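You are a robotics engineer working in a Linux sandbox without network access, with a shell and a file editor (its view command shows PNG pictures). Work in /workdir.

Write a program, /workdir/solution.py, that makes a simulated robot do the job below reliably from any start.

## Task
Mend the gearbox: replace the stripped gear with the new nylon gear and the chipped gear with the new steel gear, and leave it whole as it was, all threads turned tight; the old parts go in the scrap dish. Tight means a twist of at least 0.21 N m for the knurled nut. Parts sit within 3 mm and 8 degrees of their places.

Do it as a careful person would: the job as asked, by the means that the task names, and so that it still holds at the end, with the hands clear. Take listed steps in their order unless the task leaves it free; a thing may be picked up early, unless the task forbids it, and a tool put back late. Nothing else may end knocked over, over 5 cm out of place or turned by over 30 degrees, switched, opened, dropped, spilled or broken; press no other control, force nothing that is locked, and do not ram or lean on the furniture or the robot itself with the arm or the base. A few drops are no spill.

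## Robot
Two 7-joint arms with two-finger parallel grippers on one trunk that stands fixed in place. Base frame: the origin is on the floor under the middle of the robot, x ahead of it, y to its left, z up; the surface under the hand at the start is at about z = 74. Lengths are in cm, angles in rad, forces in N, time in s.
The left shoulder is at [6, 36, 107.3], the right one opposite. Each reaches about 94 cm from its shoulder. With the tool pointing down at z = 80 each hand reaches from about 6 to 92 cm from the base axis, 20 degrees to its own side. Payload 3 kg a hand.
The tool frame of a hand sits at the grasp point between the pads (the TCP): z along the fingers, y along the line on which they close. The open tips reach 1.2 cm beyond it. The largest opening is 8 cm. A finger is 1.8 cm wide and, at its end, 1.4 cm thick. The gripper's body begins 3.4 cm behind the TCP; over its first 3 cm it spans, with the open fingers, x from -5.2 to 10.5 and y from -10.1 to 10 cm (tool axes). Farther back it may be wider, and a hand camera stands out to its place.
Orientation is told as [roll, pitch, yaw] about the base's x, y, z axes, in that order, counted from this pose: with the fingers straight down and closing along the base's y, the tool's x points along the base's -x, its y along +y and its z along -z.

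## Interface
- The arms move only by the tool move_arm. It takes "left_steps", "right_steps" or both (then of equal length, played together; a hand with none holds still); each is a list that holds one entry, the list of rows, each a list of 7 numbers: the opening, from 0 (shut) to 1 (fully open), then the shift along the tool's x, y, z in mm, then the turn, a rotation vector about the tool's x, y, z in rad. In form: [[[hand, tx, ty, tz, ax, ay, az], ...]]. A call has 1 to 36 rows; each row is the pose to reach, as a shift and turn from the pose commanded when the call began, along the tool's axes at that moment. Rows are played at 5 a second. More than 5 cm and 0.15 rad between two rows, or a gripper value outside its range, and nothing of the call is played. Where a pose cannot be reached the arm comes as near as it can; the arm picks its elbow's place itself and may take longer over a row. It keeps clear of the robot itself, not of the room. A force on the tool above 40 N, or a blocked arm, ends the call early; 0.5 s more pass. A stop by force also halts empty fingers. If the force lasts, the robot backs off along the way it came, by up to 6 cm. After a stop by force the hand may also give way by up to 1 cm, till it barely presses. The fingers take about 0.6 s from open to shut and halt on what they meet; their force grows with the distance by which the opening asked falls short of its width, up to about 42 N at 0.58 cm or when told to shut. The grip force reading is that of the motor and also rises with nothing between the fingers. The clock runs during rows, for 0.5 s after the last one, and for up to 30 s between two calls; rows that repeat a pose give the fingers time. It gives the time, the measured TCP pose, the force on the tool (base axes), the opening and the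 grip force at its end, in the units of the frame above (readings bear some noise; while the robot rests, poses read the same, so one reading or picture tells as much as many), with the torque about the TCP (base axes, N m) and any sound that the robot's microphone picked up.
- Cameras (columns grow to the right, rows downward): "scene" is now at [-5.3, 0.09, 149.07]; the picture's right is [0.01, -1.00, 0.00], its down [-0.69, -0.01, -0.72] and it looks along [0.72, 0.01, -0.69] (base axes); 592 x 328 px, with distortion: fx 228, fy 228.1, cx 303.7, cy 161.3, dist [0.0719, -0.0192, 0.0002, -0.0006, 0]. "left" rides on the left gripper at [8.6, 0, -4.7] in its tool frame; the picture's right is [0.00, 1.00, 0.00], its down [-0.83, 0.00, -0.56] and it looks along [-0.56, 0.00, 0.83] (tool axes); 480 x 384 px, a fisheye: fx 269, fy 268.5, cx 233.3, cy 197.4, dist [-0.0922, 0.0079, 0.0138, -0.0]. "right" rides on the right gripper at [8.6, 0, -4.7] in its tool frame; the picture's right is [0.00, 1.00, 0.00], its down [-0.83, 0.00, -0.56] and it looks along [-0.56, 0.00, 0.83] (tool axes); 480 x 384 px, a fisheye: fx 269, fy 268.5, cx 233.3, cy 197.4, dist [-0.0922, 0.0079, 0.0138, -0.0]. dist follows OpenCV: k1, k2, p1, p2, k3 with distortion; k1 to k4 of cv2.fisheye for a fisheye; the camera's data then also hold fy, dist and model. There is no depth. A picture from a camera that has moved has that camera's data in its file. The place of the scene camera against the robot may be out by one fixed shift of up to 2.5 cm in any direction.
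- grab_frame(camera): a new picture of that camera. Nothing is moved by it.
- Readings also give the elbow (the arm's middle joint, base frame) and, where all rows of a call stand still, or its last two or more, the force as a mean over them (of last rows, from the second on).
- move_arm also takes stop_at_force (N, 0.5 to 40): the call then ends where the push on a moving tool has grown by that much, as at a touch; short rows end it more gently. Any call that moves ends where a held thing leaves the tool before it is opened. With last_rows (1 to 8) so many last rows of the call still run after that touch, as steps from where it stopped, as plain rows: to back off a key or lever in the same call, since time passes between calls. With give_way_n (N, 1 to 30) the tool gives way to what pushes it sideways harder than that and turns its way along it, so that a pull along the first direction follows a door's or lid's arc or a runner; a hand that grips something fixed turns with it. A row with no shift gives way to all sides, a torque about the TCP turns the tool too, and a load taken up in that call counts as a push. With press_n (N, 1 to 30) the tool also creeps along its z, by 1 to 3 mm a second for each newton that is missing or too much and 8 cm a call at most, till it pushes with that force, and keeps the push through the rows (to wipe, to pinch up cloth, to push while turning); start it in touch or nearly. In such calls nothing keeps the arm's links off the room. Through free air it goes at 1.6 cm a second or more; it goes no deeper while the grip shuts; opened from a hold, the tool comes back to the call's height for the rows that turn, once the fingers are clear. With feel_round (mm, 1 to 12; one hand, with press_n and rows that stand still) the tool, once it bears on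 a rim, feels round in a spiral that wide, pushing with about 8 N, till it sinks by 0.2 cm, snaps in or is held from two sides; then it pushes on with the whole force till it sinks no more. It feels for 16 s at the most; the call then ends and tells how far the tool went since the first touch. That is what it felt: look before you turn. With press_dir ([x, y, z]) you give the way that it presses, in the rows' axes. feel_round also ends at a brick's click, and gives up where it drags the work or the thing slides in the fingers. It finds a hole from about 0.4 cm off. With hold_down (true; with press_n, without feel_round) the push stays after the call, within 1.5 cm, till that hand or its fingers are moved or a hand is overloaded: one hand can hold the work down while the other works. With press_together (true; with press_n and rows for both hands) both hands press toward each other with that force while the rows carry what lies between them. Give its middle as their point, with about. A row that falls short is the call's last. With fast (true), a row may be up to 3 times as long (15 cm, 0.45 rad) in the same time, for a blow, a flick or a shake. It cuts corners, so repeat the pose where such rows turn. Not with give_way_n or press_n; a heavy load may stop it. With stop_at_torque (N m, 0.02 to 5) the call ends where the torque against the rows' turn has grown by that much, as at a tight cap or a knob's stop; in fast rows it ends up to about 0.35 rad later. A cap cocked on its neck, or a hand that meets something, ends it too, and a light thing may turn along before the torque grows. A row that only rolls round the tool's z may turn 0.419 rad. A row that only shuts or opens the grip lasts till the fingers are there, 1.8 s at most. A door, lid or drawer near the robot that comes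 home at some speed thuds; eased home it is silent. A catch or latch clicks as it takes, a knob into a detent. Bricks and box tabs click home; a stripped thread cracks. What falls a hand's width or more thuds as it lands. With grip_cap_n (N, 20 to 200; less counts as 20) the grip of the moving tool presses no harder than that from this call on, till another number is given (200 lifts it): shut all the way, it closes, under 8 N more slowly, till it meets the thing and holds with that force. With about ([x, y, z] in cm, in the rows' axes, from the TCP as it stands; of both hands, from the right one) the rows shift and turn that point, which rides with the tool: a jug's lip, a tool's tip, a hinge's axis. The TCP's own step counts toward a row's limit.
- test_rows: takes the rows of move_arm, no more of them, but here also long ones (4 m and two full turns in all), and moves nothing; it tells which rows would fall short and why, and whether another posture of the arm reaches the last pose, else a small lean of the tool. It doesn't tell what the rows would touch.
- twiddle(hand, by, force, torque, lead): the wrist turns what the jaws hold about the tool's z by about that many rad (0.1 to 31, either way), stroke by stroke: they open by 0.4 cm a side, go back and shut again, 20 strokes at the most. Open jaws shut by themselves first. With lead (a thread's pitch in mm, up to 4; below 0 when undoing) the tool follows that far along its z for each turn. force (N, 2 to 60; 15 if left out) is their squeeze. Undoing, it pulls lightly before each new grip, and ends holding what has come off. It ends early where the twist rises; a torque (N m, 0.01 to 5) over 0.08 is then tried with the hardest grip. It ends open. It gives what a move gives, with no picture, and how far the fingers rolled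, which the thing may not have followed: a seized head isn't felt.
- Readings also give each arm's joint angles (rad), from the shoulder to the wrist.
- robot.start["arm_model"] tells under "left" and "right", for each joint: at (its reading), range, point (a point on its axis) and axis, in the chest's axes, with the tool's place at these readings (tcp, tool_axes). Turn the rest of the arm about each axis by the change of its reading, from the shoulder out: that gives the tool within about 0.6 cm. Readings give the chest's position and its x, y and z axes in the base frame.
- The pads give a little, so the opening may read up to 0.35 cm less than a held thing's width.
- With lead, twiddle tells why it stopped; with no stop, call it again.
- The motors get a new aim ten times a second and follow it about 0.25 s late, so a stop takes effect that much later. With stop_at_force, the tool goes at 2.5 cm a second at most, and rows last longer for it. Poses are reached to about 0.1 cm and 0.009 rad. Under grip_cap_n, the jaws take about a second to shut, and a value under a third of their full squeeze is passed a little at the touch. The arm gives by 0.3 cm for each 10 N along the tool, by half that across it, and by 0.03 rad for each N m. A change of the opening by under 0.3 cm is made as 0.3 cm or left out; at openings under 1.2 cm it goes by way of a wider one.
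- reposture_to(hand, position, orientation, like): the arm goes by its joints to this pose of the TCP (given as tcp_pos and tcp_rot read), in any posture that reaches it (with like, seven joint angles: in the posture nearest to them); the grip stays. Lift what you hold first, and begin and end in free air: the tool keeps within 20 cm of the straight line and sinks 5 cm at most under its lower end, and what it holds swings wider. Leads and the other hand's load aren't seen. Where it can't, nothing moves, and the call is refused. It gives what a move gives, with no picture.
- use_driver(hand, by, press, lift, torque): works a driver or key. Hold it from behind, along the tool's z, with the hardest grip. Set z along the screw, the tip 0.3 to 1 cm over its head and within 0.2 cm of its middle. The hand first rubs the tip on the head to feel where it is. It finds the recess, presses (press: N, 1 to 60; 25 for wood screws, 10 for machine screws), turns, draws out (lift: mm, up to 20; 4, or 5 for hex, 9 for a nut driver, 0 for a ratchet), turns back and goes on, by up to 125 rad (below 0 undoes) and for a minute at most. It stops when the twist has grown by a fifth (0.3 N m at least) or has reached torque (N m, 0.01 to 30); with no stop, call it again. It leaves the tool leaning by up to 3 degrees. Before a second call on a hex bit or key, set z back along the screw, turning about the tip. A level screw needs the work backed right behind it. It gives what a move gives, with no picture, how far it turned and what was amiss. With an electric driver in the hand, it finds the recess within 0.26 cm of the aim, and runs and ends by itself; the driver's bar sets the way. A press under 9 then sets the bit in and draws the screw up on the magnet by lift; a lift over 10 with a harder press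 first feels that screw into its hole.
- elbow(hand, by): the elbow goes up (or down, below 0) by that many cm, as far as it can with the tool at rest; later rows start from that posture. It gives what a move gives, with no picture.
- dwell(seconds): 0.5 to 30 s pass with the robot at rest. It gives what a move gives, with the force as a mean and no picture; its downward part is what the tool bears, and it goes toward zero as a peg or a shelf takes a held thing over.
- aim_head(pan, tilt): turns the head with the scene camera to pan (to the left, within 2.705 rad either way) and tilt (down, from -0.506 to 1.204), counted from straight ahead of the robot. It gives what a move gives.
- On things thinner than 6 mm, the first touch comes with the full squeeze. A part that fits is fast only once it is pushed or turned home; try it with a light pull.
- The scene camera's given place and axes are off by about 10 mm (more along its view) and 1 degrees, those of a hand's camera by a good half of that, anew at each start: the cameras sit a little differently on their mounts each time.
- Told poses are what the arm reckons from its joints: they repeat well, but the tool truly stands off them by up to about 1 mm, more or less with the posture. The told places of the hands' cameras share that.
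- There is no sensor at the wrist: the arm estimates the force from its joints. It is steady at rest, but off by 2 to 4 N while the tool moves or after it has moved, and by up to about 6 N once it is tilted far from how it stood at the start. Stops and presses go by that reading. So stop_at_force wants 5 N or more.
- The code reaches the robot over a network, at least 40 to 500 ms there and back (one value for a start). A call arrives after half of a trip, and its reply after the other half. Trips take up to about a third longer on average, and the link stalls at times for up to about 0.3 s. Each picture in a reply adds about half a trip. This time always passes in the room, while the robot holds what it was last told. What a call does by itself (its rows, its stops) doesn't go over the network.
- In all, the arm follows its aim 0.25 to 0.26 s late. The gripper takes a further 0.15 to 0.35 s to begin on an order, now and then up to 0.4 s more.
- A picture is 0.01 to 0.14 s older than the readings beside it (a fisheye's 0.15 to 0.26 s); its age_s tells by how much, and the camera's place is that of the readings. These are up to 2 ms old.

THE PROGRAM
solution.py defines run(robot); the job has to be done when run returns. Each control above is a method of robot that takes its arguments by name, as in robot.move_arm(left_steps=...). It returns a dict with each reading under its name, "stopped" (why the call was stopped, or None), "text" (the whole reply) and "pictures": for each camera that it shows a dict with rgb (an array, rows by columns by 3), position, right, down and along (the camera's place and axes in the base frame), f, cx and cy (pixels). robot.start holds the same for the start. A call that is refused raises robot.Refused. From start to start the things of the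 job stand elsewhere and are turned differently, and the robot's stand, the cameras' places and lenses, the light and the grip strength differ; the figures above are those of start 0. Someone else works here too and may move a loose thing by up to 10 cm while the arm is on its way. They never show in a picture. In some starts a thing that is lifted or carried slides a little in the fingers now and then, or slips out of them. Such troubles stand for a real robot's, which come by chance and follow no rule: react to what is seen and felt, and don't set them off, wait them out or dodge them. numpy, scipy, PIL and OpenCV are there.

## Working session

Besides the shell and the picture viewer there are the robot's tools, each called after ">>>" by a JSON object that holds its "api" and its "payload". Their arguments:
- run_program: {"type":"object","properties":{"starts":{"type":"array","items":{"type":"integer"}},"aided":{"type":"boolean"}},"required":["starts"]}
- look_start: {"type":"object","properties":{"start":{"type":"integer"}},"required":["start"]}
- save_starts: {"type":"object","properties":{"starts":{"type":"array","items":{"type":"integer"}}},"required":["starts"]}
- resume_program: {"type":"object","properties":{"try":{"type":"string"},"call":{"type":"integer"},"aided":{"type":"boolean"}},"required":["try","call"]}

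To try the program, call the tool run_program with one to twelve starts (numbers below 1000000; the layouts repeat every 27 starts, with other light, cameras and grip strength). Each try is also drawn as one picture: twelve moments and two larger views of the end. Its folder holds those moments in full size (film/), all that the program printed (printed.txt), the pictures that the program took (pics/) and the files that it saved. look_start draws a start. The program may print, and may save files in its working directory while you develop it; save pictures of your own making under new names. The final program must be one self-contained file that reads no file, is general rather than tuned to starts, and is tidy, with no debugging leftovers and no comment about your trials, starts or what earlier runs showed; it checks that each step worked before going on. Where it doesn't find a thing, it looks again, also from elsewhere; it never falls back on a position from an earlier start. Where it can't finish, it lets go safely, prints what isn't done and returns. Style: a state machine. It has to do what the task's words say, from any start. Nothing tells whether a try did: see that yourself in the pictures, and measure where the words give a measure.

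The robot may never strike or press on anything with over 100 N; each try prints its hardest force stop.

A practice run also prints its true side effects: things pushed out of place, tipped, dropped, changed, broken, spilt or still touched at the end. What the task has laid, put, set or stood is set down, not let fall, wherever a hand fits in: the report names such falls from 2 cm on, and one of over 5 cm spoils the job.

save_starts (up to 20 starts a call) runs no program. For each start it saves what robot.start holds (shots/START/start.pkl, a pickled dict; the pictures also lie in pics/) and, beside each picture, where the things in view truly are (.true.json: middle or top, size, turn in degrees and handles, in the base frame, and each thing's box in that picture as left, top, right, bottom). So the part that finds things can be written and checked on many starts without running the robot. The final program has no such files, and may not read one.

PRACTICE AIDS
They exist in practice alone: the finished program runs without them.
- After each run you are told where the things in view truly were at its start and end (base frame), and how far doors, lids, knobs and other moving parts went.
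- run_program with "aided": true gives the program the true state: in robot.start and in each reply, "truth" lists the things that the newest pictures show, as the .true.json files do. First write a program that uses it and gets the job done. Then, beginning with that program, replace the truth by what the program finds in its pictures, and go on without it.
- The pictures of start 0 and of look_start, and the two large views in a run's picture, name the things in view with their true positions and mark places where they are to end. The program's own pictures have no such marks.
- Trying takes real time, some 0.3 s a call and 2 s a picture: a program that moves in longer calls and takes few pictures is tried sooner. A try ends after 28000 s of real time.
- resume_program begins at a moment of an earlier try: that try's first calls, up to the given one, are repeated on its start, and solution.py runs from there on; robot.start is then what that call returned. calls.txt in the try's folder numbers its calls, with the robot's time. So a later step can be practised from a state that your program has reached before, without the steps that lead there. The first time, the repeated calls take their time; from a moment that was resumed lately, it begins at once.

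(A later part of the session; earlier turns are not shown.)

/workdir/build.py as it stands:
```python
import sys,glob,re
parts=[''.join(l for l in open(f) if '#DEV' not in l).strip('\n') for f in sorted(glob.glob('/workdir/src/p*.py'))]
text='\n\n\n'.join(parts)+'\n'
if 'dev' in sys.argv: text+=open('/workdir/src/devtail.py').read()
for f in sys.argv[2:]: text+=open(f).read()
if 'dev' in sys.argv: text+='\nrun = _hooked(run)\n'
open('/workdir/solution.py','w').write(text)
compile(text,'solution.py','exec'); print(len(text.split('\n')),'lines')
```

View /tmp/c.png

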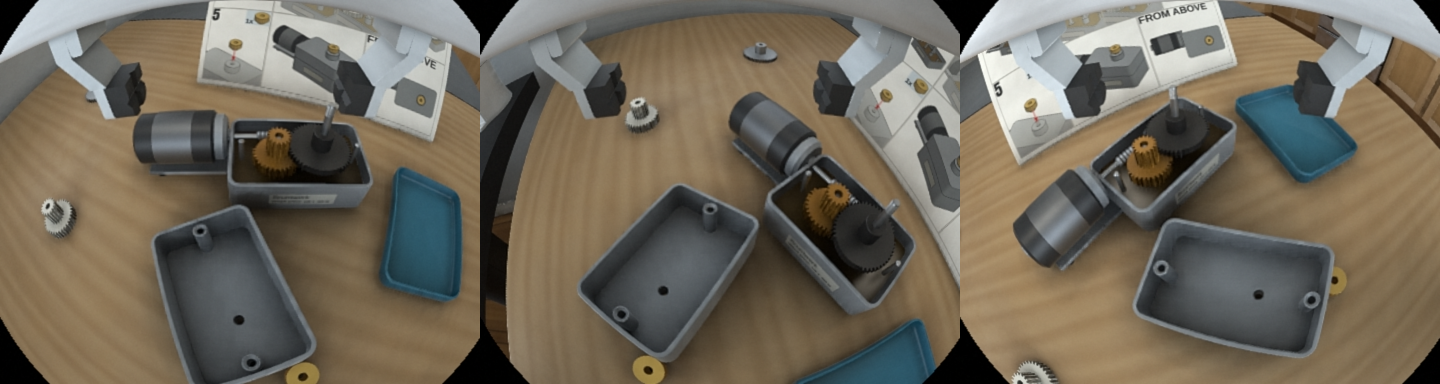

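```bash
cd /workdir && python3 build.py && cp -r src src_045 && awk 'length>120{print FILENAME": "FNR": "length}' solution.py; grep -n "open(\|pickle\|truth\|#DEV\|import " solution.py; grep -n "#" solution.py | grep -v "# ---" | cut -c1-170; md5sum solution.py
```

```text
1798 lines
7:import math
8:from collections import Counter, namedtuple
9:from enum import Enum, auto
10:from functools import lru_cache
11:from itertools import product
13:import cv2
14:import numpy as np
15:from scipy.spatial.transform import Rotation
77:# An upright prism over a rounded rectangle, in its part's own axes; blur is the
78:# uncertainty of its outline in a picture, in pixels (large for teeth).
80:# Blocks give outlines and take up room, rims only give outlines, bulk only takes up room.
81:# With a floor, the first block is hollow down to that height.
224:        self.mount = np.zeros(6)  # its shift and turn off its told place
578:        self.base = None  # the case, the dish or a hand; None on the table
579:        self.place = None  # the pose in the base's axes; None while it is missing
580:        self.astray = False  # it has slipped, toppled or wasn't where it should be, and hasn't been put right
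621:ARM_LENGTH = 71.8  # shoulder to wrist, stretched
622:WRIST_OFFSET = np.array([8.8, 20.7])  # from the TCP back and up to the wrist, fingers down
623:WRIST_RANGE = 1.75  # how far the yaw is turned off the bearing as a rule
626:# The gripper's body as one block, and as palm, front, camera, bracket and wrist.
660:        self.sighting_error = 0.0  # how much too high the camera sees the load
736:            self._call(self.robot.move_arm, **self._rows([np.zeros(6)] * 5))  # let the fingers finish shutting
825:FRONT_EDGE = 34.0  # nearer than this, what isn't table is floor
829:LEAST_COVER_BACKING = 0.4  # the open case has much the same outline
879:    # -- finding things
958:    # -- free room
1025:# Far views: x, y (towards the hand's own side), z and yaw.
1027:# Views for calibrating a camera: height over the grip and turn off the bearing.
1030:# What a fallen part must score: to be looked at closely, to be believed among other things, and on the open table.
1035:# With the TCP LEANING_HOLD above the table, the hand can pitch from BACK_LEAN to SET_LEAN.
1042:# The hand's pose, the part's width between the pads and the pitch at which to set it down.
1043:# The flaw grows with the tilt that the part is left with, and as the grip gets askew or shallow.
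1074:    # -- moving about
1120:    # -- looking
1284:    # -- choosing how and where
1300:                # Only at these angles do the finger links and the palm pass the stud and the other gear.
1360:    # -- picking and placing
1545:LEAD = 0.03  # cm for each rad: a little more than the thread's, to keep the nut on it
1548:TURNING_HOLD = 2.05  # the TCP's height over the nut's seat: the pads cover the nut all along its thread
c947977211cbb8c3ad27ee147916f0fe  solution.py
```

>>> {"api": "run_program", "payload": {"starts": [112,113,114,115,116,117]}}

```text
start 112: the program ran to its end; ended at 794 s after 449 calls; force stops 0; side effects: none; picture: runs/045_start112/film.png
truly, at the start (base frame, cm): gear case middle [68.2, -9.0, 79.6], turned -67.0 degrees; nylon gear middle [51.6, 9.8, 75.9], turned -81.0 degrees; steel gear middle [75.4, 25.1, 75.4], turned -99.0 degrees; gearbox cover middle [70.0, -14.5, 81.2], turned -67.0 degrees; knurled nut middle [70.5, -16.4, 84.7], turned -67.0 degrees; scrap top [68.0, -33.0, 74.4], turned -90.0 degrees; scrap dish middle [68.0, -33.0, 75.1], turned -90.0 degrees
truly, at the end (base frame, cm): gear case middle [68.2, -9.0, 79.6], turned -67.0 degrees; nylon gear middle [68.7, -12.2, 78.9], turned -141.0 degrees; steel gear middle [70.5, -16.4, 80.1], turned -109.0 degrees; gearbox cover middle [70.0, -14.5, 81.2], turned -67.0 degrees; knurled nut middle [70.4, -16.4, 84.7], turned -17.0 degrees; stripped gear middle [71.2, -35.3, 76.3], turned -100.0 degrees; chipped gear middle [64.8, -32.9, 75.8], turned -43.0 degrees; scrap top [68.0, -33.0, 74.4], turned -90.0 degrees; scrap dish middle [68.0, -33.0, 75.1], turned -90.0 degrees
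The nut has taken a twist of 0.44 N m.
The gearbox is mended.

start 113: the program ran to its end; ended at 953 s after 446 calls; force stops 0; side effects: none; picture: runs/045_start113/film.png
truly, at the start (base frame, cm): gear case middle [75.1, -7.3, 79.6], turned -48.0 degrees; nylon gear middle [74.7, 13.2, 75.9], turned -107.0 degrees; steel gear middle [70.1, 26.2, 75.4], turned -79.0 degrees; gearbox cover middle [78.6, -11.9, 81.2], turned -48.0 degrees; knurled nut middle [79.7, -13.5, 84.7], turned -48.0 degrees; scrap top [73.0, -33.0, 74.4], turned -90.0 degrees; scrap dish middle [73.0, -33.0, 75.1], turned -90.0 degrees
truly, at the end (base frame, cm): gear case middle [75.1, -7.4, 79.6], turned -49.0 degrees; steel gear middle [79.6, -13.6, 80.1], turned -140.0 degrees; gearbox cover middle [78.6, -12.0, 81.2], turned -49.0 degrees; knurled nut middle [79.6, -13.6, 84.7], turned 0.0 degrees; stripped gear middle [76.2, -35.3, 76.3], turned -104.0 degrees; chipped gear middle [69.9, -33.1, 75.8], turned -46.0 degrees; scrap top [73.0, -33.0, 74.4], turned -90.0 degrees
FIT_NYLON_GEAR: something is in the way under the nylon gear
FIT_STEEL_GEAR: the steel gear slipped out of the fingers
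The nut has taken a twist of 0.34 N m.
The gearbox is mended.

start 114: the program ran to its end; ended at 852 s after 440 calls; force stops 0; side effects: none; picture: runs/045_start114/film.png
truly, at the start (base frame, cm): gear case middle [74.1, 35.1, 79.6], turned -72.0 degrees; nylon gear middle [58.9, 26.7, 75.9], turned -78.0 degrees; steel gear middle [64.9, 38.7, 75.4], turned -69.0 degrees; gearbox cover middle [75.4, 29.5, 81.2], turned -72.0 degrees; knurled nut middle [75.7, 27.6, 84.7], turned -72.0 degrees; scrap top [70.4, 4.1, 74.4], turned -86.0 degrees; scrap dish middle [70.4, 4.1, 75.1], turned -86.0 degrees
truly, at the end (base frame, cm): gear case middle [74.0, 35.1, 79.6], turned -73.0 degrees; gearbox cover middle [75.2, 29.4, 81.2], turned -73.0 degrees; knurled nut middle [75.6, 27.5, 84.7], turned -21.0 degrees; stripped gear middle [73.2, 6.6, 76.3], turned -89.0 degrees; chipped gear middle [67.1, 3.9, 75.8], turned -74.0 degrees; scrap top [70.4, 4.1, 74.4], turned -86.0 degrees
FIT_STEEL_GEAR: the fingers missed the steel gear
The nut has taken a twist of 0.35 N m.
The gearbox is mended.

start 115: the program ran to its end; ended at 802 s after 429 calls; force stops 0; side effects: none; picture: runs/045_start115/film.png
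truly, at the start (base frame, cm): gear case middle [56.1, -1.0, 79.6], turned -124.0 degrees; nylon gear middle [65.2, 21.7, 75.9], turned -61.0 degrees; steel gear middle [54.3, 30.0, 75.4], turned -102.0 degrees; gearbox cover middle [52.5, -5.5, 81.2], turned -124.0 degrees; knurled nut middle [51.2, -6.9, 84.7], turned -124.0 degrees; scrap top [63.0, -28.0, 74.4], turned -90.0 degrees; scrap dish middle [63.0, -28.0, 75.1], turned -90.0 degrees; leaflet middle [92.5, 1.2, 87.3], turned -99.0 degrees
truly, at the end (base frame, cm): gear case middle [56.1, -1.1, 79.6], turned -124.0 degrees; nylon gear middle [53.7, -3.3, 78.9], turned -91.0 degrees; steel gear middle [51.1, -7.0, 80.1], turned -169.0 degrees; gearbox cover middle [52.4, -5.6, 81.2], turned -124.0 degrees; knurled nut middle [51.1, -7.0, 84.7], turned -74.0 degrees; stripped gear middle [66.3, -30.3, 76.3], turned -111.0 degrees; chipped gear middle [59.9, -28.1, 75.8], turned -149.0 degrees; scrap top [63.0, -28.0, 74.4], turned -90.0 degrees; scrap dish middle [63.0, -28.0, 75.1], turned -90.0 degrees
The nut has taken a twist of 0.40 N m.
The gearbox is mended.

start 116: the program ran to its end; ended at 802 s after 414 calls; force stops 0; side effects: none; picture: runs/045_start116/film.png
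truly, at the start (base frame, cm): gear case middle [64.0, -4.9, 79.6], turned -99.0 degrees; nylon gear middle [78.4, 10.7, 75.9], turned -66.0 degrees; steel gear middle [80.5, 19.6, 75.4], turned -102.0 degrees; gearbox cover middle [62.6, -10.5, 81.2], turned -99.0 degrees; knurled nut middle [62.0, -12.3, 84.7], turned -99.0 degrees; scrap top [73.0, -28.0, 74.4], turned -90.0 degrees; scrap dish middle [73.0, -28.0, 75.1], turned -90.0 degrees
truly, at the end (base frame, cm): gear case middle [63.9, -5.1, 79.6], turned -101.0 degrees; nylon gear middle [62.5, -8.0, 78.9], turned -1.0 degrees; steel gear middle [61.7, -12.4, 80.1], turned -146.0 degrees; gearbox cover middle [62.3, -10.6, 81.2], turned -101.0 degrees; knurled nut middle [61.6, -12.4, 84.7], turned -45.0 degrees; stripped gear middle [76.0, -30.2, 76.3], turned -90.0 degrees; chipped gear middle [69.7, -28.0, 75.8], turned -129.0 degrees; scrap top [73.0, -28.0, 74.4], turned -90.0 degrees
FIT_STEEL_GEAR: the fingers missed the steel gear
The nut has taken a twist of 0.37 N m.
The gearbox is mended.

start 117: the program ran to its end; ended at 833 s after 449 calls; force stops 0; side effects: none; picture: runs/045_start117/film.png
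truly, at the start (base frame, cm): gear case middle [69.3, 28.0, 79.6], turned -80.0 degrees; nylon gear middle [54.8, 22.9, 75.9], turned -68.0 degrees; steel gear middle [61.4, 33.4, 75.4], turned -101.0 degrees; gearbox cover middle [69.8, 22.2, 81.2], turned -80.0 degrees; knurled nut middle [69.9, 20.3, 84.7], turned -80.0 degrees; scrap top [63.0, -28.0, 74.4], turned -90.0 degrees; scrap dish middle [63.0, -28.0, 75.1], turned -90.0 degrees; leaflet middle [91.7, -1.4, 87.3], turned -96.0 degrees
truly, at the end (base frame, cm): gear case middle [69.3, 28.0, 79.6], turned -81.0 degrees; gearbox cover middle [69.8, 22.2, 81.2], turned -81.0 degrees; knurled nut middle [69.8, 20.3, 84.7], turned -29.0 degrees; stripped gear middle [66.4, -30.0, 76.3], turned -66.0 degrees; chipped gear middle [60.1, -27.9, 75.8], turned -108.0 degrees; scrap top [63.0, -28.0, 74.4], turned -90.0 degrees; scrap dish middle [63.0, -28.0, 75.1], turned -90.0 degrees
FIT_STEEL_GEAR: the fingers missed the steel gear
The nut has taken a twist of 0.35 N m.
The gearbox is mended.
```

```bash
cd /workdir && md5sum solution.py && wc -l solution.py && ls
```

```text
c947977211cbb8c3ad27ee147916f0fe  solution.py
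1797 solution.py
__pycache__
build.py
col.py
dev.py
e1.py
e10.py
e11.py
e11a.py
e2.py
e3.py
e4.py
e5.py
e6.py
e7.py
e8.py
e9.py
ed.py
exp_head.py
geo.py
lg.sh
lg2.sh
lg3.sh
lib.py
mont.py
pics
runs
shots
sm.sh
solution.py
src
src_034
src_040
src_042
src_045
start0
t1.py
t10.py
t11.py
t12.py
t13.py
t14.py
t15.py
t16.py
t17.py
t18.py
t19.py
t2.py
t20.py
t21.py
t22.py
t23.py
t24.py
t25.py
t26.py
t26b.py
t27.py
t28.py
t29.py
t3.py
t30.py
t31.py
t32.py
t33.py
t34.py
t35.py
t36.py
t37.py
t4.py
t5.py
t6.py
t7.py
t8.py
t9.py
tab.py
tile.py
vis0.py
```

>>> {"api": "run_program", "payload": {"starts": [118,119,120,121,122,123]}}

```text
start 118: the program ran to its end; ended at 826 s after 428 calls; force stops 0; side effects: none; picture: runs/046_start118/film.png
truly, at the start (base frame, cm): gear case middle [60.6, -1.3, 79.6], turned -126.0 degrees; nylon gear middle [63.7, 20.6, 75.9], turned -123.0 degrees; steel gear middle [66.2, 29.9, 75.4], turned -85.0 degrees; gearbox cover middle [56.8, -5.7, 81.2], turned -126.0 degrees; knurled nut middle [55.5, -7.0, 84.7], turned -126.0 degrees; scrap top [63.0, -28.0, 74.4], turned -90.0 degrees; scrap dish middle [63.0, -28.0, 75.1], turned -90.0 degrees
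truly, at the end (base frame, cm): gear case middle [60.5, -1.4, 79.6], turned -126.0 degrees; nylon gear middle [58.0, -3.4, 78.9], turned 175.0 degrees; steel gear middle [55.3, -7.0, 80.1], turned -152.0 degrees; gearbox cover middle [56.7, -5.7, 81.2], turned -126.0 degrees; knurled nut middle [55.3, -7.0, 84.7], turned -63.0 degrees; stripped gear middle [66.3, -30.2, 76.3], turned -108.0 degrees; chipped gear middle [59.8, -27.9, 75.8], turned -148.0 degrees; scrap top [63.0, -28.0, 74.4], turned -90.0 degrees; scrap dish middle [63.0, -28.0, 75.1], turned -90.0 degrees
The nut has taken a twist of 0.35 N m.
The gearbox is mended.

start 119: the program ran to its end; ended at 850 s after 504 calls; force stops 0; side effects: none; picture: runs/046_start119/film.png
truly, at the start (base frame, cm): gear case middle [72.7, -6.5, 79.6], turned -111.0 degrees; nylon gear middle [56.7, 4.3, 75.9], turned -107.0 degrees; steel gear middle [72.6, 23.9, 75.4], turned -86.0 degrees; gearbox cover middle [70.2, -11.8, 81.2], turned -111.0 degrees; knurled nut middle [69.2, -13.4, 84.7], turned -111.0 degrees; scrap top [68.0, -33.0, 74.4], turned -90.0 degrees; scrap dish middle [68.0, -33.0, 75.1], turned -90.0 degrees
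truly, at the end (base frame, cm): gear case middle [72.7, -6.6, 79.6], turned -110.0 degrees; nylon gear middle [70.9, -9.3, 78.9], turned -118.0 degrees; steel gear middle [69.3, -13.5, 80.1], turned -134.0 degrees; gearbox cover middle [70.3, -11.9, 81.2], turned -110.0 degrees; knurled nut middle [69.3, -13.5, 84.7], turned -57.0 degrees; stripped gear middle [71.1, -30.8, 76.3], turned -87.0 degrees; chipped gear middle [64.7, -33.1, 75.8], turned -137.0 degrees; scrap top [68.0, -33.0, 74.4], turned -90.0 degrees; scrap dish middle [68.0, -33.0, 75.1], turned -90.0 degrees
FIT_NYLON_GEAR: the fingers missed the nylon gear
The nut has taken a twist of 0.43 N m.
The gearbox is mended.

start 120: the program ran to its end; ended at 820 s after 425 calls; force stops 0; side effects: none; picture: runs/046_start120/film.png
truly, at the start (base frame, cm): gear case middle [72.5, 0.1, 79.6], turned -92.0 degrees; nylon gear middle [52.0, 21.3, 75.9], turned -70.0 degrees; steel gear middle [68.9, 19.6, 75.4], turned -93.0 degrees; gearbox cover middle [71.7, -5.6, 81.2], turned -92.0 degrees; knurled nut middle [71.4, -7.5, 84.7], turned -92.0 degrees; scrap top [63.0, -28.0, 74.4], turned -90.0 degrees; scrap dish middle [63.0, -28.0, 75.1], turned -90.0 degrees
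truly, at the end (base frame, cm): gear case middle [72.5, 0.0, 79.6], turned -93.0 degrees; nylon gear middle [71.5, -3.0, 78.9], turned -75.0 degrees; steel gear middle [71.3, -7.6, 80.1], turned -89.0 degrees; gearbox cover middle [71.7, -5.6, 81.2], turned -93.0 degrees; knurled nut middle [71.3, -7.6, 84.7], turned -40.0 degrees; stripped gear middle [66.3, -30.2, 76.3], turned -87.0 degrees; chipped gear middle [59.8, -28.0, 75.8], turned -132.0 degrees; scrap top [63.0, -28.0, 74.4], turned -90.0 degrees; scrap dish middle [63.0, -28.0, 75.1], turned -90.0 degrees
FIT_COVER: the fingers missed the cover
The nut has taken a twist of 0.43 N m.
The gearbox is mended.

start 121: the program ran to its end; ended at 796 s after 443 calls; force stops 0; side effects: none; picture: runs/046_start121/film.png
truly, at the start (base frame, cm): gear case middle [74.3, 5.9, 79.6], turned -62.0 degrees; nylon gear middle [55.6, 31.7, 75.9], turned -111.0 degrees; steel gear middle [79.5, 36.6, 75.4], turned -101.0 degrees; gearbox cover middle [76.5, 0.6, 81.2], turned -62.0 degrees; knurled nut middle [77.2, -1.2, 84.7], turned -62.0 degrees; scrap top [68.0, -18.0, 74.4], turned -90.0 degrees; scrap dish middle [68.0, -18.0, 75.1], turned -90.0 degrees
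truly, at the end (base frame, cm): gear case middle [74.3, 5.8, 79.6], turned -64.0 degrees; nylon gear middle [75.0, 2.6, 78.9], turned -132.0 degrees; steel gear middle [77.0, -1.4, 80.1], turned -128.0 degrees; gearbox cover middle [76.4, 0.5, 81.2], turned -64.0 degrees; knurled nut middle [77.0, -1.4, 84.7], turned -11.0 degrees; stripped gear middle [71.3, -20.0, 76.3], turned -59.0 degrees; chipped gear middle [64.9, -18.0, 75.8], turned -36.0 degrees; scrap top [68.0, -18.0, 74.4], turned -90.0 degrees
The nut has taken a twist of 0.43 N m.
The gearbox is mended.

start 122: the program ran to its end; ended at 713 s after 386 calls; force stops 0; side effects: none; picture: runs/046_start122/film.png
truly, at the start (base frame, cm): gear case middle [73.8, -0.3, 79.6], turned -123.0 degrees; nylon gear middle [57.4, 19.2, 75.9], turned -105.0 degrees; steel gear middle [76.6, 32.7, 75.4], turned -105.0 degrees; gearbox cover middle [70.3, -4.9, 81.2], turned -123.0 degrees; knurled nut middle [69.0, -6.3, 84.7], turned -123.0 degrees; scrap top [68.0, -23.0, 74.4], turned -90.0 degrees; scrap dish middle [68.0, -23.0, 75.1], turned -90.0 degrees
truly, at the end (base frame, cm): gear case middle [73.7, -0.4, 79.6], turned -123.0 degrees; nylon gear middle [71.4, -2.6, 78.9], turned -125.0 degrees; steel gear middle [69.0, -6.3, 80.1], turned -177.0 degrees; gearbox cover middle [70.2, -4.9, 81.2], turned -123.0 degrees; knurled nut middle [68.9, -6.3, 84.7], turned -68.0 degrees; stripped gear middle [71.3, -25.3, 76.3], turned -100.0 degrees; chipped gear middle [64.8, -23.0, 75.8], turned -136.0 degrees; scrap top [68.0, -23.0, 74.4], turned -90.0 degrees
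The nut has taken a twist of 0.37 N m.
The gearbox is mended.

start 123: the program ran to its end; ended at 746 s after 386 calls; force stops 0; side effects: none; picture: runs/046_start123/film.png
truly, at the start (base frame, cm): gear case middle [69.3, 28.3, 79.6], turned -85.0 degrees; nylon gear middle [57.4, 25.4, 75.9], turned -128.0 degrees; steel gear middle [63.7, 34.5, 75.4], turned -88.0 degrees; gearbox cover middle [69.3, 22.5, 81.2], turned -85.0 degrees; knurled nut middle [69.2, 20.6, 84.7], turned -85.0 degrees; scrap top [64.3, -3.3, 74.4], turned -137.0 degrees; scrap dish middle [64.3, -3.3, 75.1], turned -137.0 degrees
truly, at the end (base frame, cm): gear case middle [69.2, 28.2, 79.6], turned -85.0 degrees; gearbox cover middle [69.2, 22.5, 81.2], turned -85.0 degrees; knurled nut middle [69.1, 20.6, 84.7], turned -28.0 degrees; stripped gear middle [64.9, -7.2, 76.3], turned -48.0 degrees; chipped gear middle [62.1, -1.0, 75.8], turned -84.0 degrees; scrap top [64.3, -3.3, 74.4], turned -137.0 degrees
The nut has taken a twist of 0.28 N m.
The gearbox is mended.
```

View /workdir/runs/046_start123/film.png

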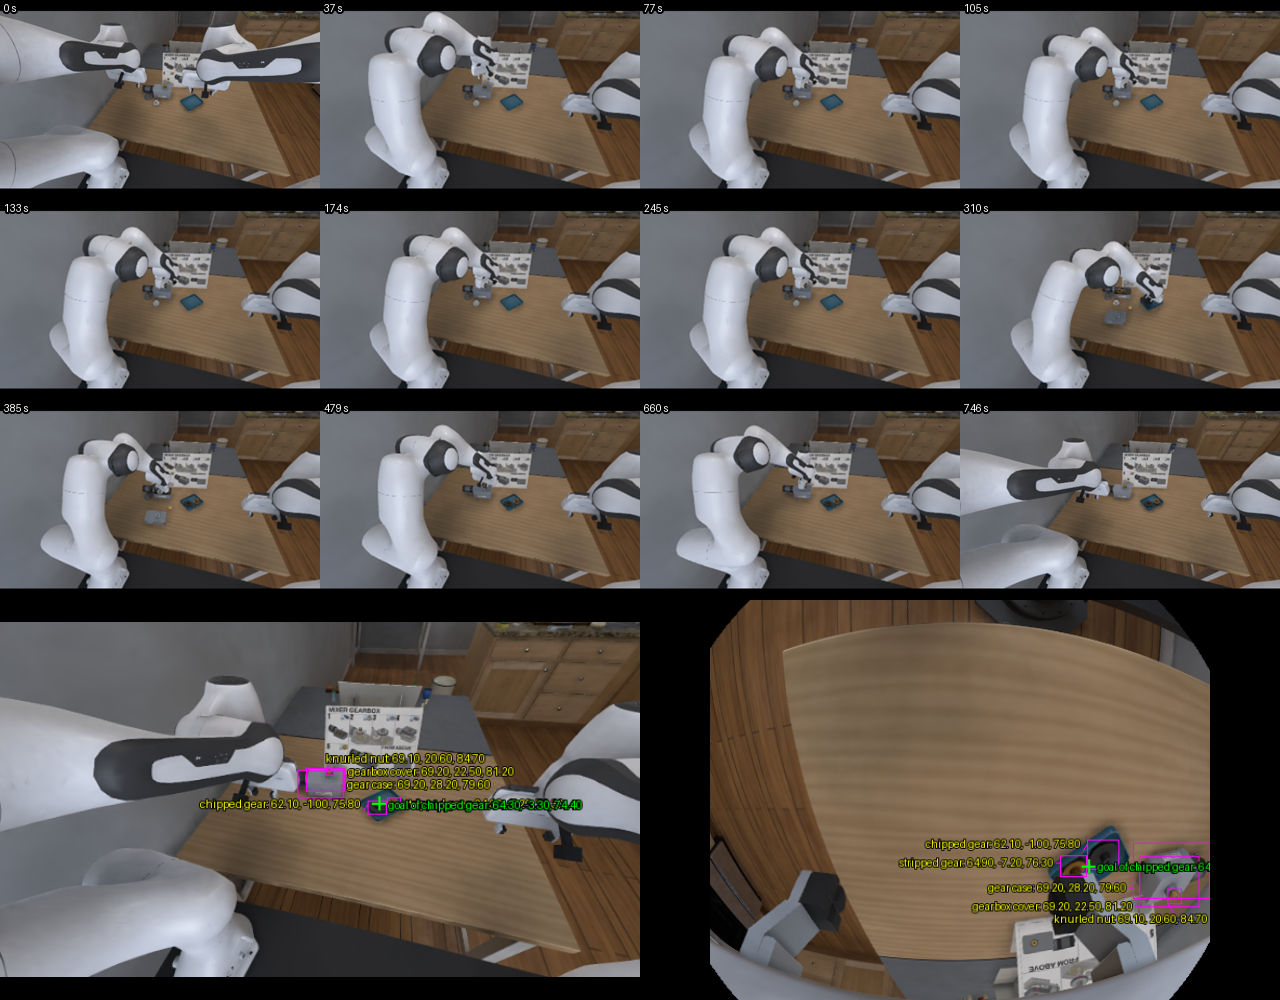

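```bash
cd /workdir && ls runs/046_start123 runs/046_start123/film && ls runs/046_start123/pics | grep -c png && for s in 112 113 114 115 116 117; do echo "== $s"; cat runs/045_start$s/printed.txt; done; for s in 118 119 120 121 122 123; do echo "== $s"; cat runs/046_start$s/printed.txt; done
```

```text
runs/046_start123:
calls.txt
film
film.png
pics
printed.txt
solution.py

runs/046_start123/film:
00_0s.png
01_37s.png
02_77s.png
03_105s.png
04_133s.png
05_174s.png
06_245s.png
07_310s.png
08_385s.png
09_479s.png
10_660s.png
11_746s.png
60
== 112
The nut has taken a twist of 0.44 N m.
The gearbox is mended.
== 113
FIT_NYLON_GEAR: something is in the way under the nylon gear
FIT_STEEL_GEAR: the steel gear slipped out of the fingers
The nut has taken a twist of 0.34 N m.
The gearbox is mended.
== 114
FIT_STEEL_GEAR: the fingers missed the steel gear
The nut has taken a twist of 0.35 N m.
The gearbox is mended.
== 115
The nut has taken a twist of 0.40 N m.
The gearbox is mended.
== 116
FIT_STEEL_GEAR: the fingers missed the steel gear
The nut has taken a twist of 0.37 N m.
The gearbox is mended.
== 117
FIT_STEEL_GEAR: the fingers missed the steel gear
The nut has taken a twist of 0.35 N m.
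The gearbox is mended.
== 118
The nut has taken a twist of 0.35 N m.
The gearbox is mended.
== 119
FIT_NYLON_GEAR: the fingers missed the nylon gear
The nut has taken a twist of 0.43 N m.
The gearbox is mended.
== 120
FIT_COVER: the fingers missed the cover
The nut has taken a twist of 0.43 N m.
The gearbox is mended.
== 121
The nut has taken a twist of 0.43 N m.
The gearbox is mended.
== 122
The nut has taken a twist of 0.37 N m.
The gearbox is mended.
== 123
The nut has taken a twist of 0.28 N m.
The gearbox is mended.
```

```bash
cd /workdir && ls runs/046_start123/pics | grep png | tr '\n' ' '; echo; grep -n grab_frame runs/046_start123/calls.txt | tail -40; tail -30 runs/046_start123/calls.txt | cut -c1-220; cat tile.py | head -30
```

```text
000_left.png 000_right.png 000_scene.png 004_left.png 006_left.png 009_right.png 011_right.png 014_left.png 016_left.png 018_left.png 021_left.png 024_left.png 026_left.png 138_left.png 141_left.png 148_left.png 153_left.png 157_left.png 163_left.png 169_left.png 172_left.png 175_left.png 181_left.png 183_left.png 185_left.png 191_left.png 194_left.png 196_left.png 203_left.png 205_left.png 207_left.png 209_left.png 215_left.png 218_left.png 226_left.png 228_left.png 230_left.png 235_left.png 239_left.png 247_left.png 249_left.png 251_left.png 257_left.png 260_left.png 269_left.png 271_left.png 273_left.png 278_left.png 281_left.png 289_left.png 291_left.png 415_left.png 418_right.png 420_right.png 422_right.png 424_right.png 427_right.png 429_right.png 431_right.png 433_right.png 
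141:141 307.2 s grab_frame
143:143 310.3 s grab_frame
149:149 319.2 s grab_frame
151:151 321.1 s grab_frame
153:153 324.7 s grab_frame
158:158 332.8 s grab_frame
161:161 340.5 s grab_frame
163:163 343.8 s grab_frame
169:169 353.0 s grab_frame
171:171 355.0 s grab_frame
173:173 358.9 s grab_frame
175:175 362.2 s grab_frame
180:180 370.9 s grab_frame
183:183 375.9 s grab_frame
190:190 388.7 s grab_frame
192:192 390.3 s grab_frame
194:194 393.8 s grab_frame
199:199 401.8 s grab_frame
202:202 407.0 s grab_frame
210:210 421.8 s grab_frame
212:212 423.4 s grab_frame
214:214 427.6 s grab_frame
219:219 435.6 s grab_frame
222:222 441.2 s grab_frame
230:230 455.8 s grab_frame
232:232 457.4 s grab_frame
234:234 461.1 s grab_frame
239:239 469.6 s grab_frame
242:242 474.7 s grab_frame
249:249 484.1 s grab_frame
251:251 485.7 s grab_frame
368:368 710.0 s grab_frame
371:371 719.1 s grab_frame
373:373 721.1 s grab_frame
375:375 724.3 s grab_frame
377:377 729.4 s grab_frame
379:379 733.2 s grab_frame
381:381 736.4 s grab_frame
383:383 738.5 s grab_frame
385:385 740.8 s grab_frame
357 698.8 s move_arm
358 699.7 s move_arm
359 700.6 s move_arm
360 701.5 s move_arm
361 702.4 s move_arm
362 703.3 s move_arm
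363 704.2 s move_arm
364 705.0 s move_arm
365 706.7 s move_arm
366 708.0 s move_arm
367 709.8 s move_arm
368 710.0 s grab_frame
369 714.2 s move_arm
370 719.0 s move_arm
371 719.1 s grab_frame
372 720.9 s move_arm
373 721.1 s grab_frame
374 724.1 s move_arm
375 724.3 s grab_frame
376 729.2 s move_arm
377 729.4 s grab_frame
378 733.0 s move_arm
379 733.2 s grab_frame
380 736.2 s move_arm
381 736.4 s grab_frame
382 738.3 s move_arm
383 738.5 s grab_frame
384 740.6 s move_arm
385 740.8 s grab_frame
386 745.5 s move_arm
import sys,cv2,numpy as np
# tile.py out scale ncol rot files...
out,sc,n,rot=sys.argv[1],float(sys.argv[2]),int(sys.argv[3]),int(sys.argv[4])
ims=[]
for f in sys.argv[5:]:
    im=cv2.imread(f)
    if rot: im=im[::-1,::-1].copy()
    im=cv2.resize(im,None,fx=sc,fy=sc,interpolation=cv2.INTER_CUBIC)
    cv2.putText(im,'/'.join(f.split('/')[-2:])[-32:],(5,18),0,0.5,(0,255,255),1)
    ims.append(im)
H=max(i.shape[0] for i in ims);W=max(i.shape[1] for i in ims)
ims=[cv2.copyMakeBorder(i,0,H-i.shape[0],0,W-i.shape[1],0) for i in ims]
while len(ims)%n: ims.append(ims[0]*0)
cv2.imwrite(out,np.vstack([np.hstack(ims[i:i+n]) for i in range(0,len(ims),n)]))
```

```bash
cd /workdir && P=runs/046_start123/pics; python3 tile.py /tmp/chk123.png 0.9 3 1 $P/{194,218,239,260,281,289,415,427,433}_*.png
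```

```text
(no output)
```

View /tmp/chk123.png

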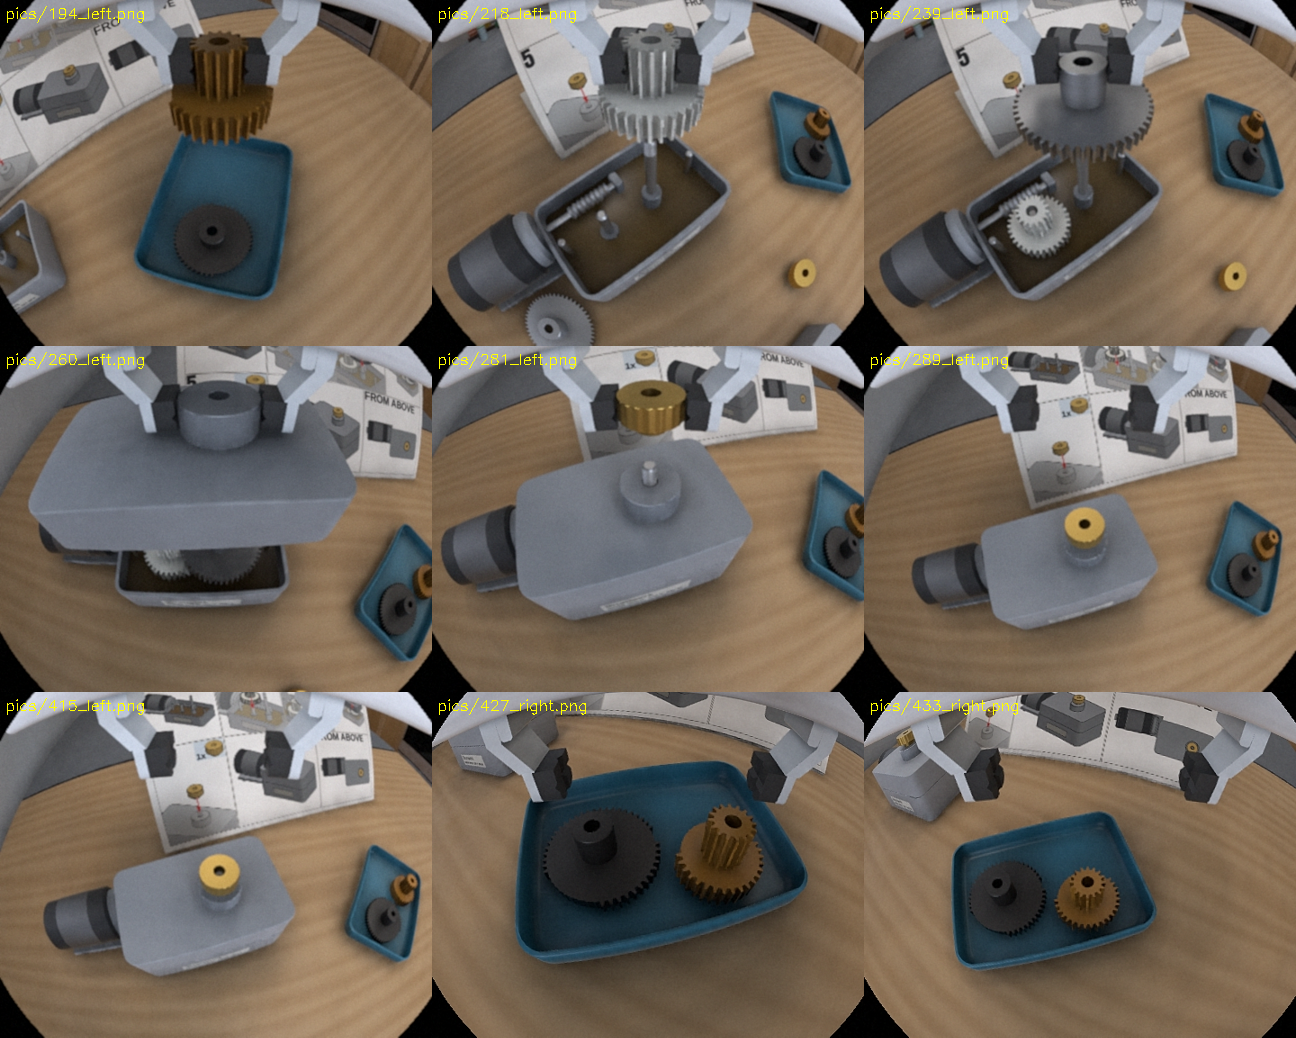

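```bash
cd /workdir && for r in 045_start113 045_start114 045_start116 045_start117 046_start119 046_start120; do echo "== $r"; ls runs/$r/pics | grep png | tr '\n' ' '; echo; done
```

```text
== 045_start113
000_left.png 000_right.png 000_scene.png 004_left.png 006_left.png 009_right.png 011_right.png 014_right.png 016_right.png 019_right.png 021_right.png 024_right.png 026_right.png 137_right.png 140_right.png 147_right.png 152_right.png 156_right.png 162_right.png 168_right.png 171_right.png 174_right.png 180_right.png 182_right.png 184_right.png 190_right.png 193_right.png 195_right.png 202_right.png 204_right.png 208_left.png 210_left.png 212_left.png 214_left.png 216_left.png 218_left.png 224_left.png 227_left.png 231_left.png 239_right.png 241_right.png 247_right.png 250_right.png 258_right.png 261_left.png 266_left.png 274_left.png 276_left.png 278_left.png 280_left.png 282_left.png 284_left.png 287_left.png 292_left.png 295_left.png 303_right.png 305_right.png 310_right.png 313_right.png 322_right.png 324_right.png 326_right.png 331_right.png 334_right.png 343_right.png 345_right.png 347_right.png 352_right.png 355_right.png 364_right.png 366_right.png 489_right.png 491_right.png 493_right.png 495_right.png 
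== 045_start114
000_left.png 000_right.png 000_scene.png 004_left.png 006_left.png 009_right.png 011_right.png 014_left.png 016_left.png 019_left.png 021_left.png 024_left.png 026_left.png 143_left.png 146_left.png 153_left.png 158_left.png 162_left.png 168_left.png 174_left.png 177_left.png 180_left.png 186_left.png 188_left.png 190_left.png 196_left.png 199_left.png 201_left.png 208_left.png 210_left.png 212_left.png 214_left.png 220_left.png 223_left.png 231_left.png 233_left.png 235_left.png 244_left.png 246_left.png 248_left.png 250_left.png 252_left.png 254_left.png 257_left.png 259_left.png 264_left.png 267_left.png 276_left.png 278_left.png 280_left.png 285_left.png 289_left.png 297_left.png 299_left.png 301_left.png 307_left.png 310_left.png 317_left.png 319_left.png 483_left.png 485_left.png 487_left.png 489_left.png 
== 045_start116
000_left.png 000_right.png 000_scene.png 004_left.png 006_left.png 009_right.png 011_right.png 014_right.png 016_right.png 018_right.png 021_right.png 023_right.png 026_right.png 139_right.png 142_right.png 149_right.png 154_right.png 158_right.png 164_right.png 170_right.png 173_right.png 176_right.png 182_right.png 184_right.png 186_right.png 192_right.png 195_right.png 197_right.png 204_right.png 206_right.png 209_left.png 212_left.png 214_left.png 216_left.png 218_left.png 220_left.png 222_left.png 228_left.png 231_left.png 239_left.png 241_left.png 243_left.png 245_left.png 254_left.png 256_left.png 258_left.png 260_left.png 262_left.png 264_left.png 267_left.png 269_left.png 274_left.png 277_left.png 286_left.png 289_right.png 291_right.png 297_right.png 300_right.png 308_right.png 310_right.png 312_right.png 318_right.png 321_right.png 330_right.png 332_right.png 456_right.png 458_right.png 460_right.png 462_right.png 
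== 045_start117
000_left.png 000_right.png 000_scene.png 004_left.png 006_left.png 009_right.png 011_right.png 014_left.png 016_left.png 018_left.png 021_left.png 023_left.png 026_left.png 139_left.png 142_left.png 149_left.png 154_left.png 158_left.png 164_left.png 170_left.png 173_left.png 184_right.png 186_right.png 188_right.png 190_right.png 192_right.png 194_right.png 200_right.png 203_right.png 205_right.png 212_right.png 214_right.png 217_left.png 223_left.png 226_left.png 234_right.png 239_right.png 242_right.png 245_right.png 251_right.png 253_right.png 256_left.png 258_left.png 264_left.png 267_left.png 275_left.png 277_left.png 279_left.png 287_left.png 289_left.png 291_left.png 294_left.png 296_left.png 298_left.png 300_left.png 302_left.png 308_left.png 311_left.png 319_left.png 321_left.png 324_left.png 329_left.png 332_left.png 340_left.png 342_left.png 345_left.png 350_left.png 353_left.png 361_left.png 363_left.png 490_left.png 494_right.png 496_right.png 498_right.png 
== 046_start119
000_left.png 000_right.png 000_scene.png 003_left.png 006_left.png 008_right.png 011_right.png 014_right.png 016_right.png 018_right.png 021_right.png 023_right.png 026_right.png 137_right.png 140_right.png 147_right.png 152_right.png 156_right.png 162_right.png 168_right.png 171_right.png 174_right.png 180_right.png 182_right.png 184_right.png 190_right.png 193_right.png 195_right.png 202_right.png 204_right.png 206_right.png 208_right.png 217_right.png 219_right.png 221_right.png 224_right.png 226_right.png 228_right.png 230_right.png 233_right.png 238_right.png 241_right.png 249_right.png 252_left.png 254_left.png 256_left.png 259_left.png 261_left.png 263_left.png 268_left.png 271_left.png 279_right.png 281_right.png 287_right.png 290_right.png 298_right.png 300_right.png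 302_right.png 308_right.png 311_right.png 319_right.png 321_right.png 324_right.png 329_right.png 332_right.png 339_right.png 341_right.png 547_right.png 549_right.png 552_right.png 554_right.png 
== 046_start120
000_left.png 000_right.png 000_scene.png 004_left.png 006_left.png 009_right.png 011_right.png 014_right.png 016_right.png 018_right.png 021_right.png 023_right.png 026_right.png 138_right.png 141_right.png 148_right.png 153_right.png 157_right.png 163_right.png 169_right.png 172_right.png 175_right.png 181_right.png 183_right.png 185_right.png 191_right.png 194_right.png 196_right.png 203_right.png 205_right.png 207_right.png 210_right.png 215_right.png 218_right.png 226_right.png 229_left.png 231_left.png 234_left.png 236_left.png 238_left.png 240_left.png 245_left.png 249_left.png 258_left.png 260_left.png 262_left.png 265_left.png 267_left.png 269_left.png 272_right.png 274_right.png 284_left.png 286_left.png 288_left.png 291_left.png 293_left.png 295_left.png 297_left.png 299_left.png 301_left.png 305_right.png 307_right.png 312_right.png 315_right.png 324_right.png 326_right.png 328_right.png 333_right.png 336_right.png 344_right.png 346_right.png 468_right.png 470_right.png 472_right.png 474_right.png 
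```

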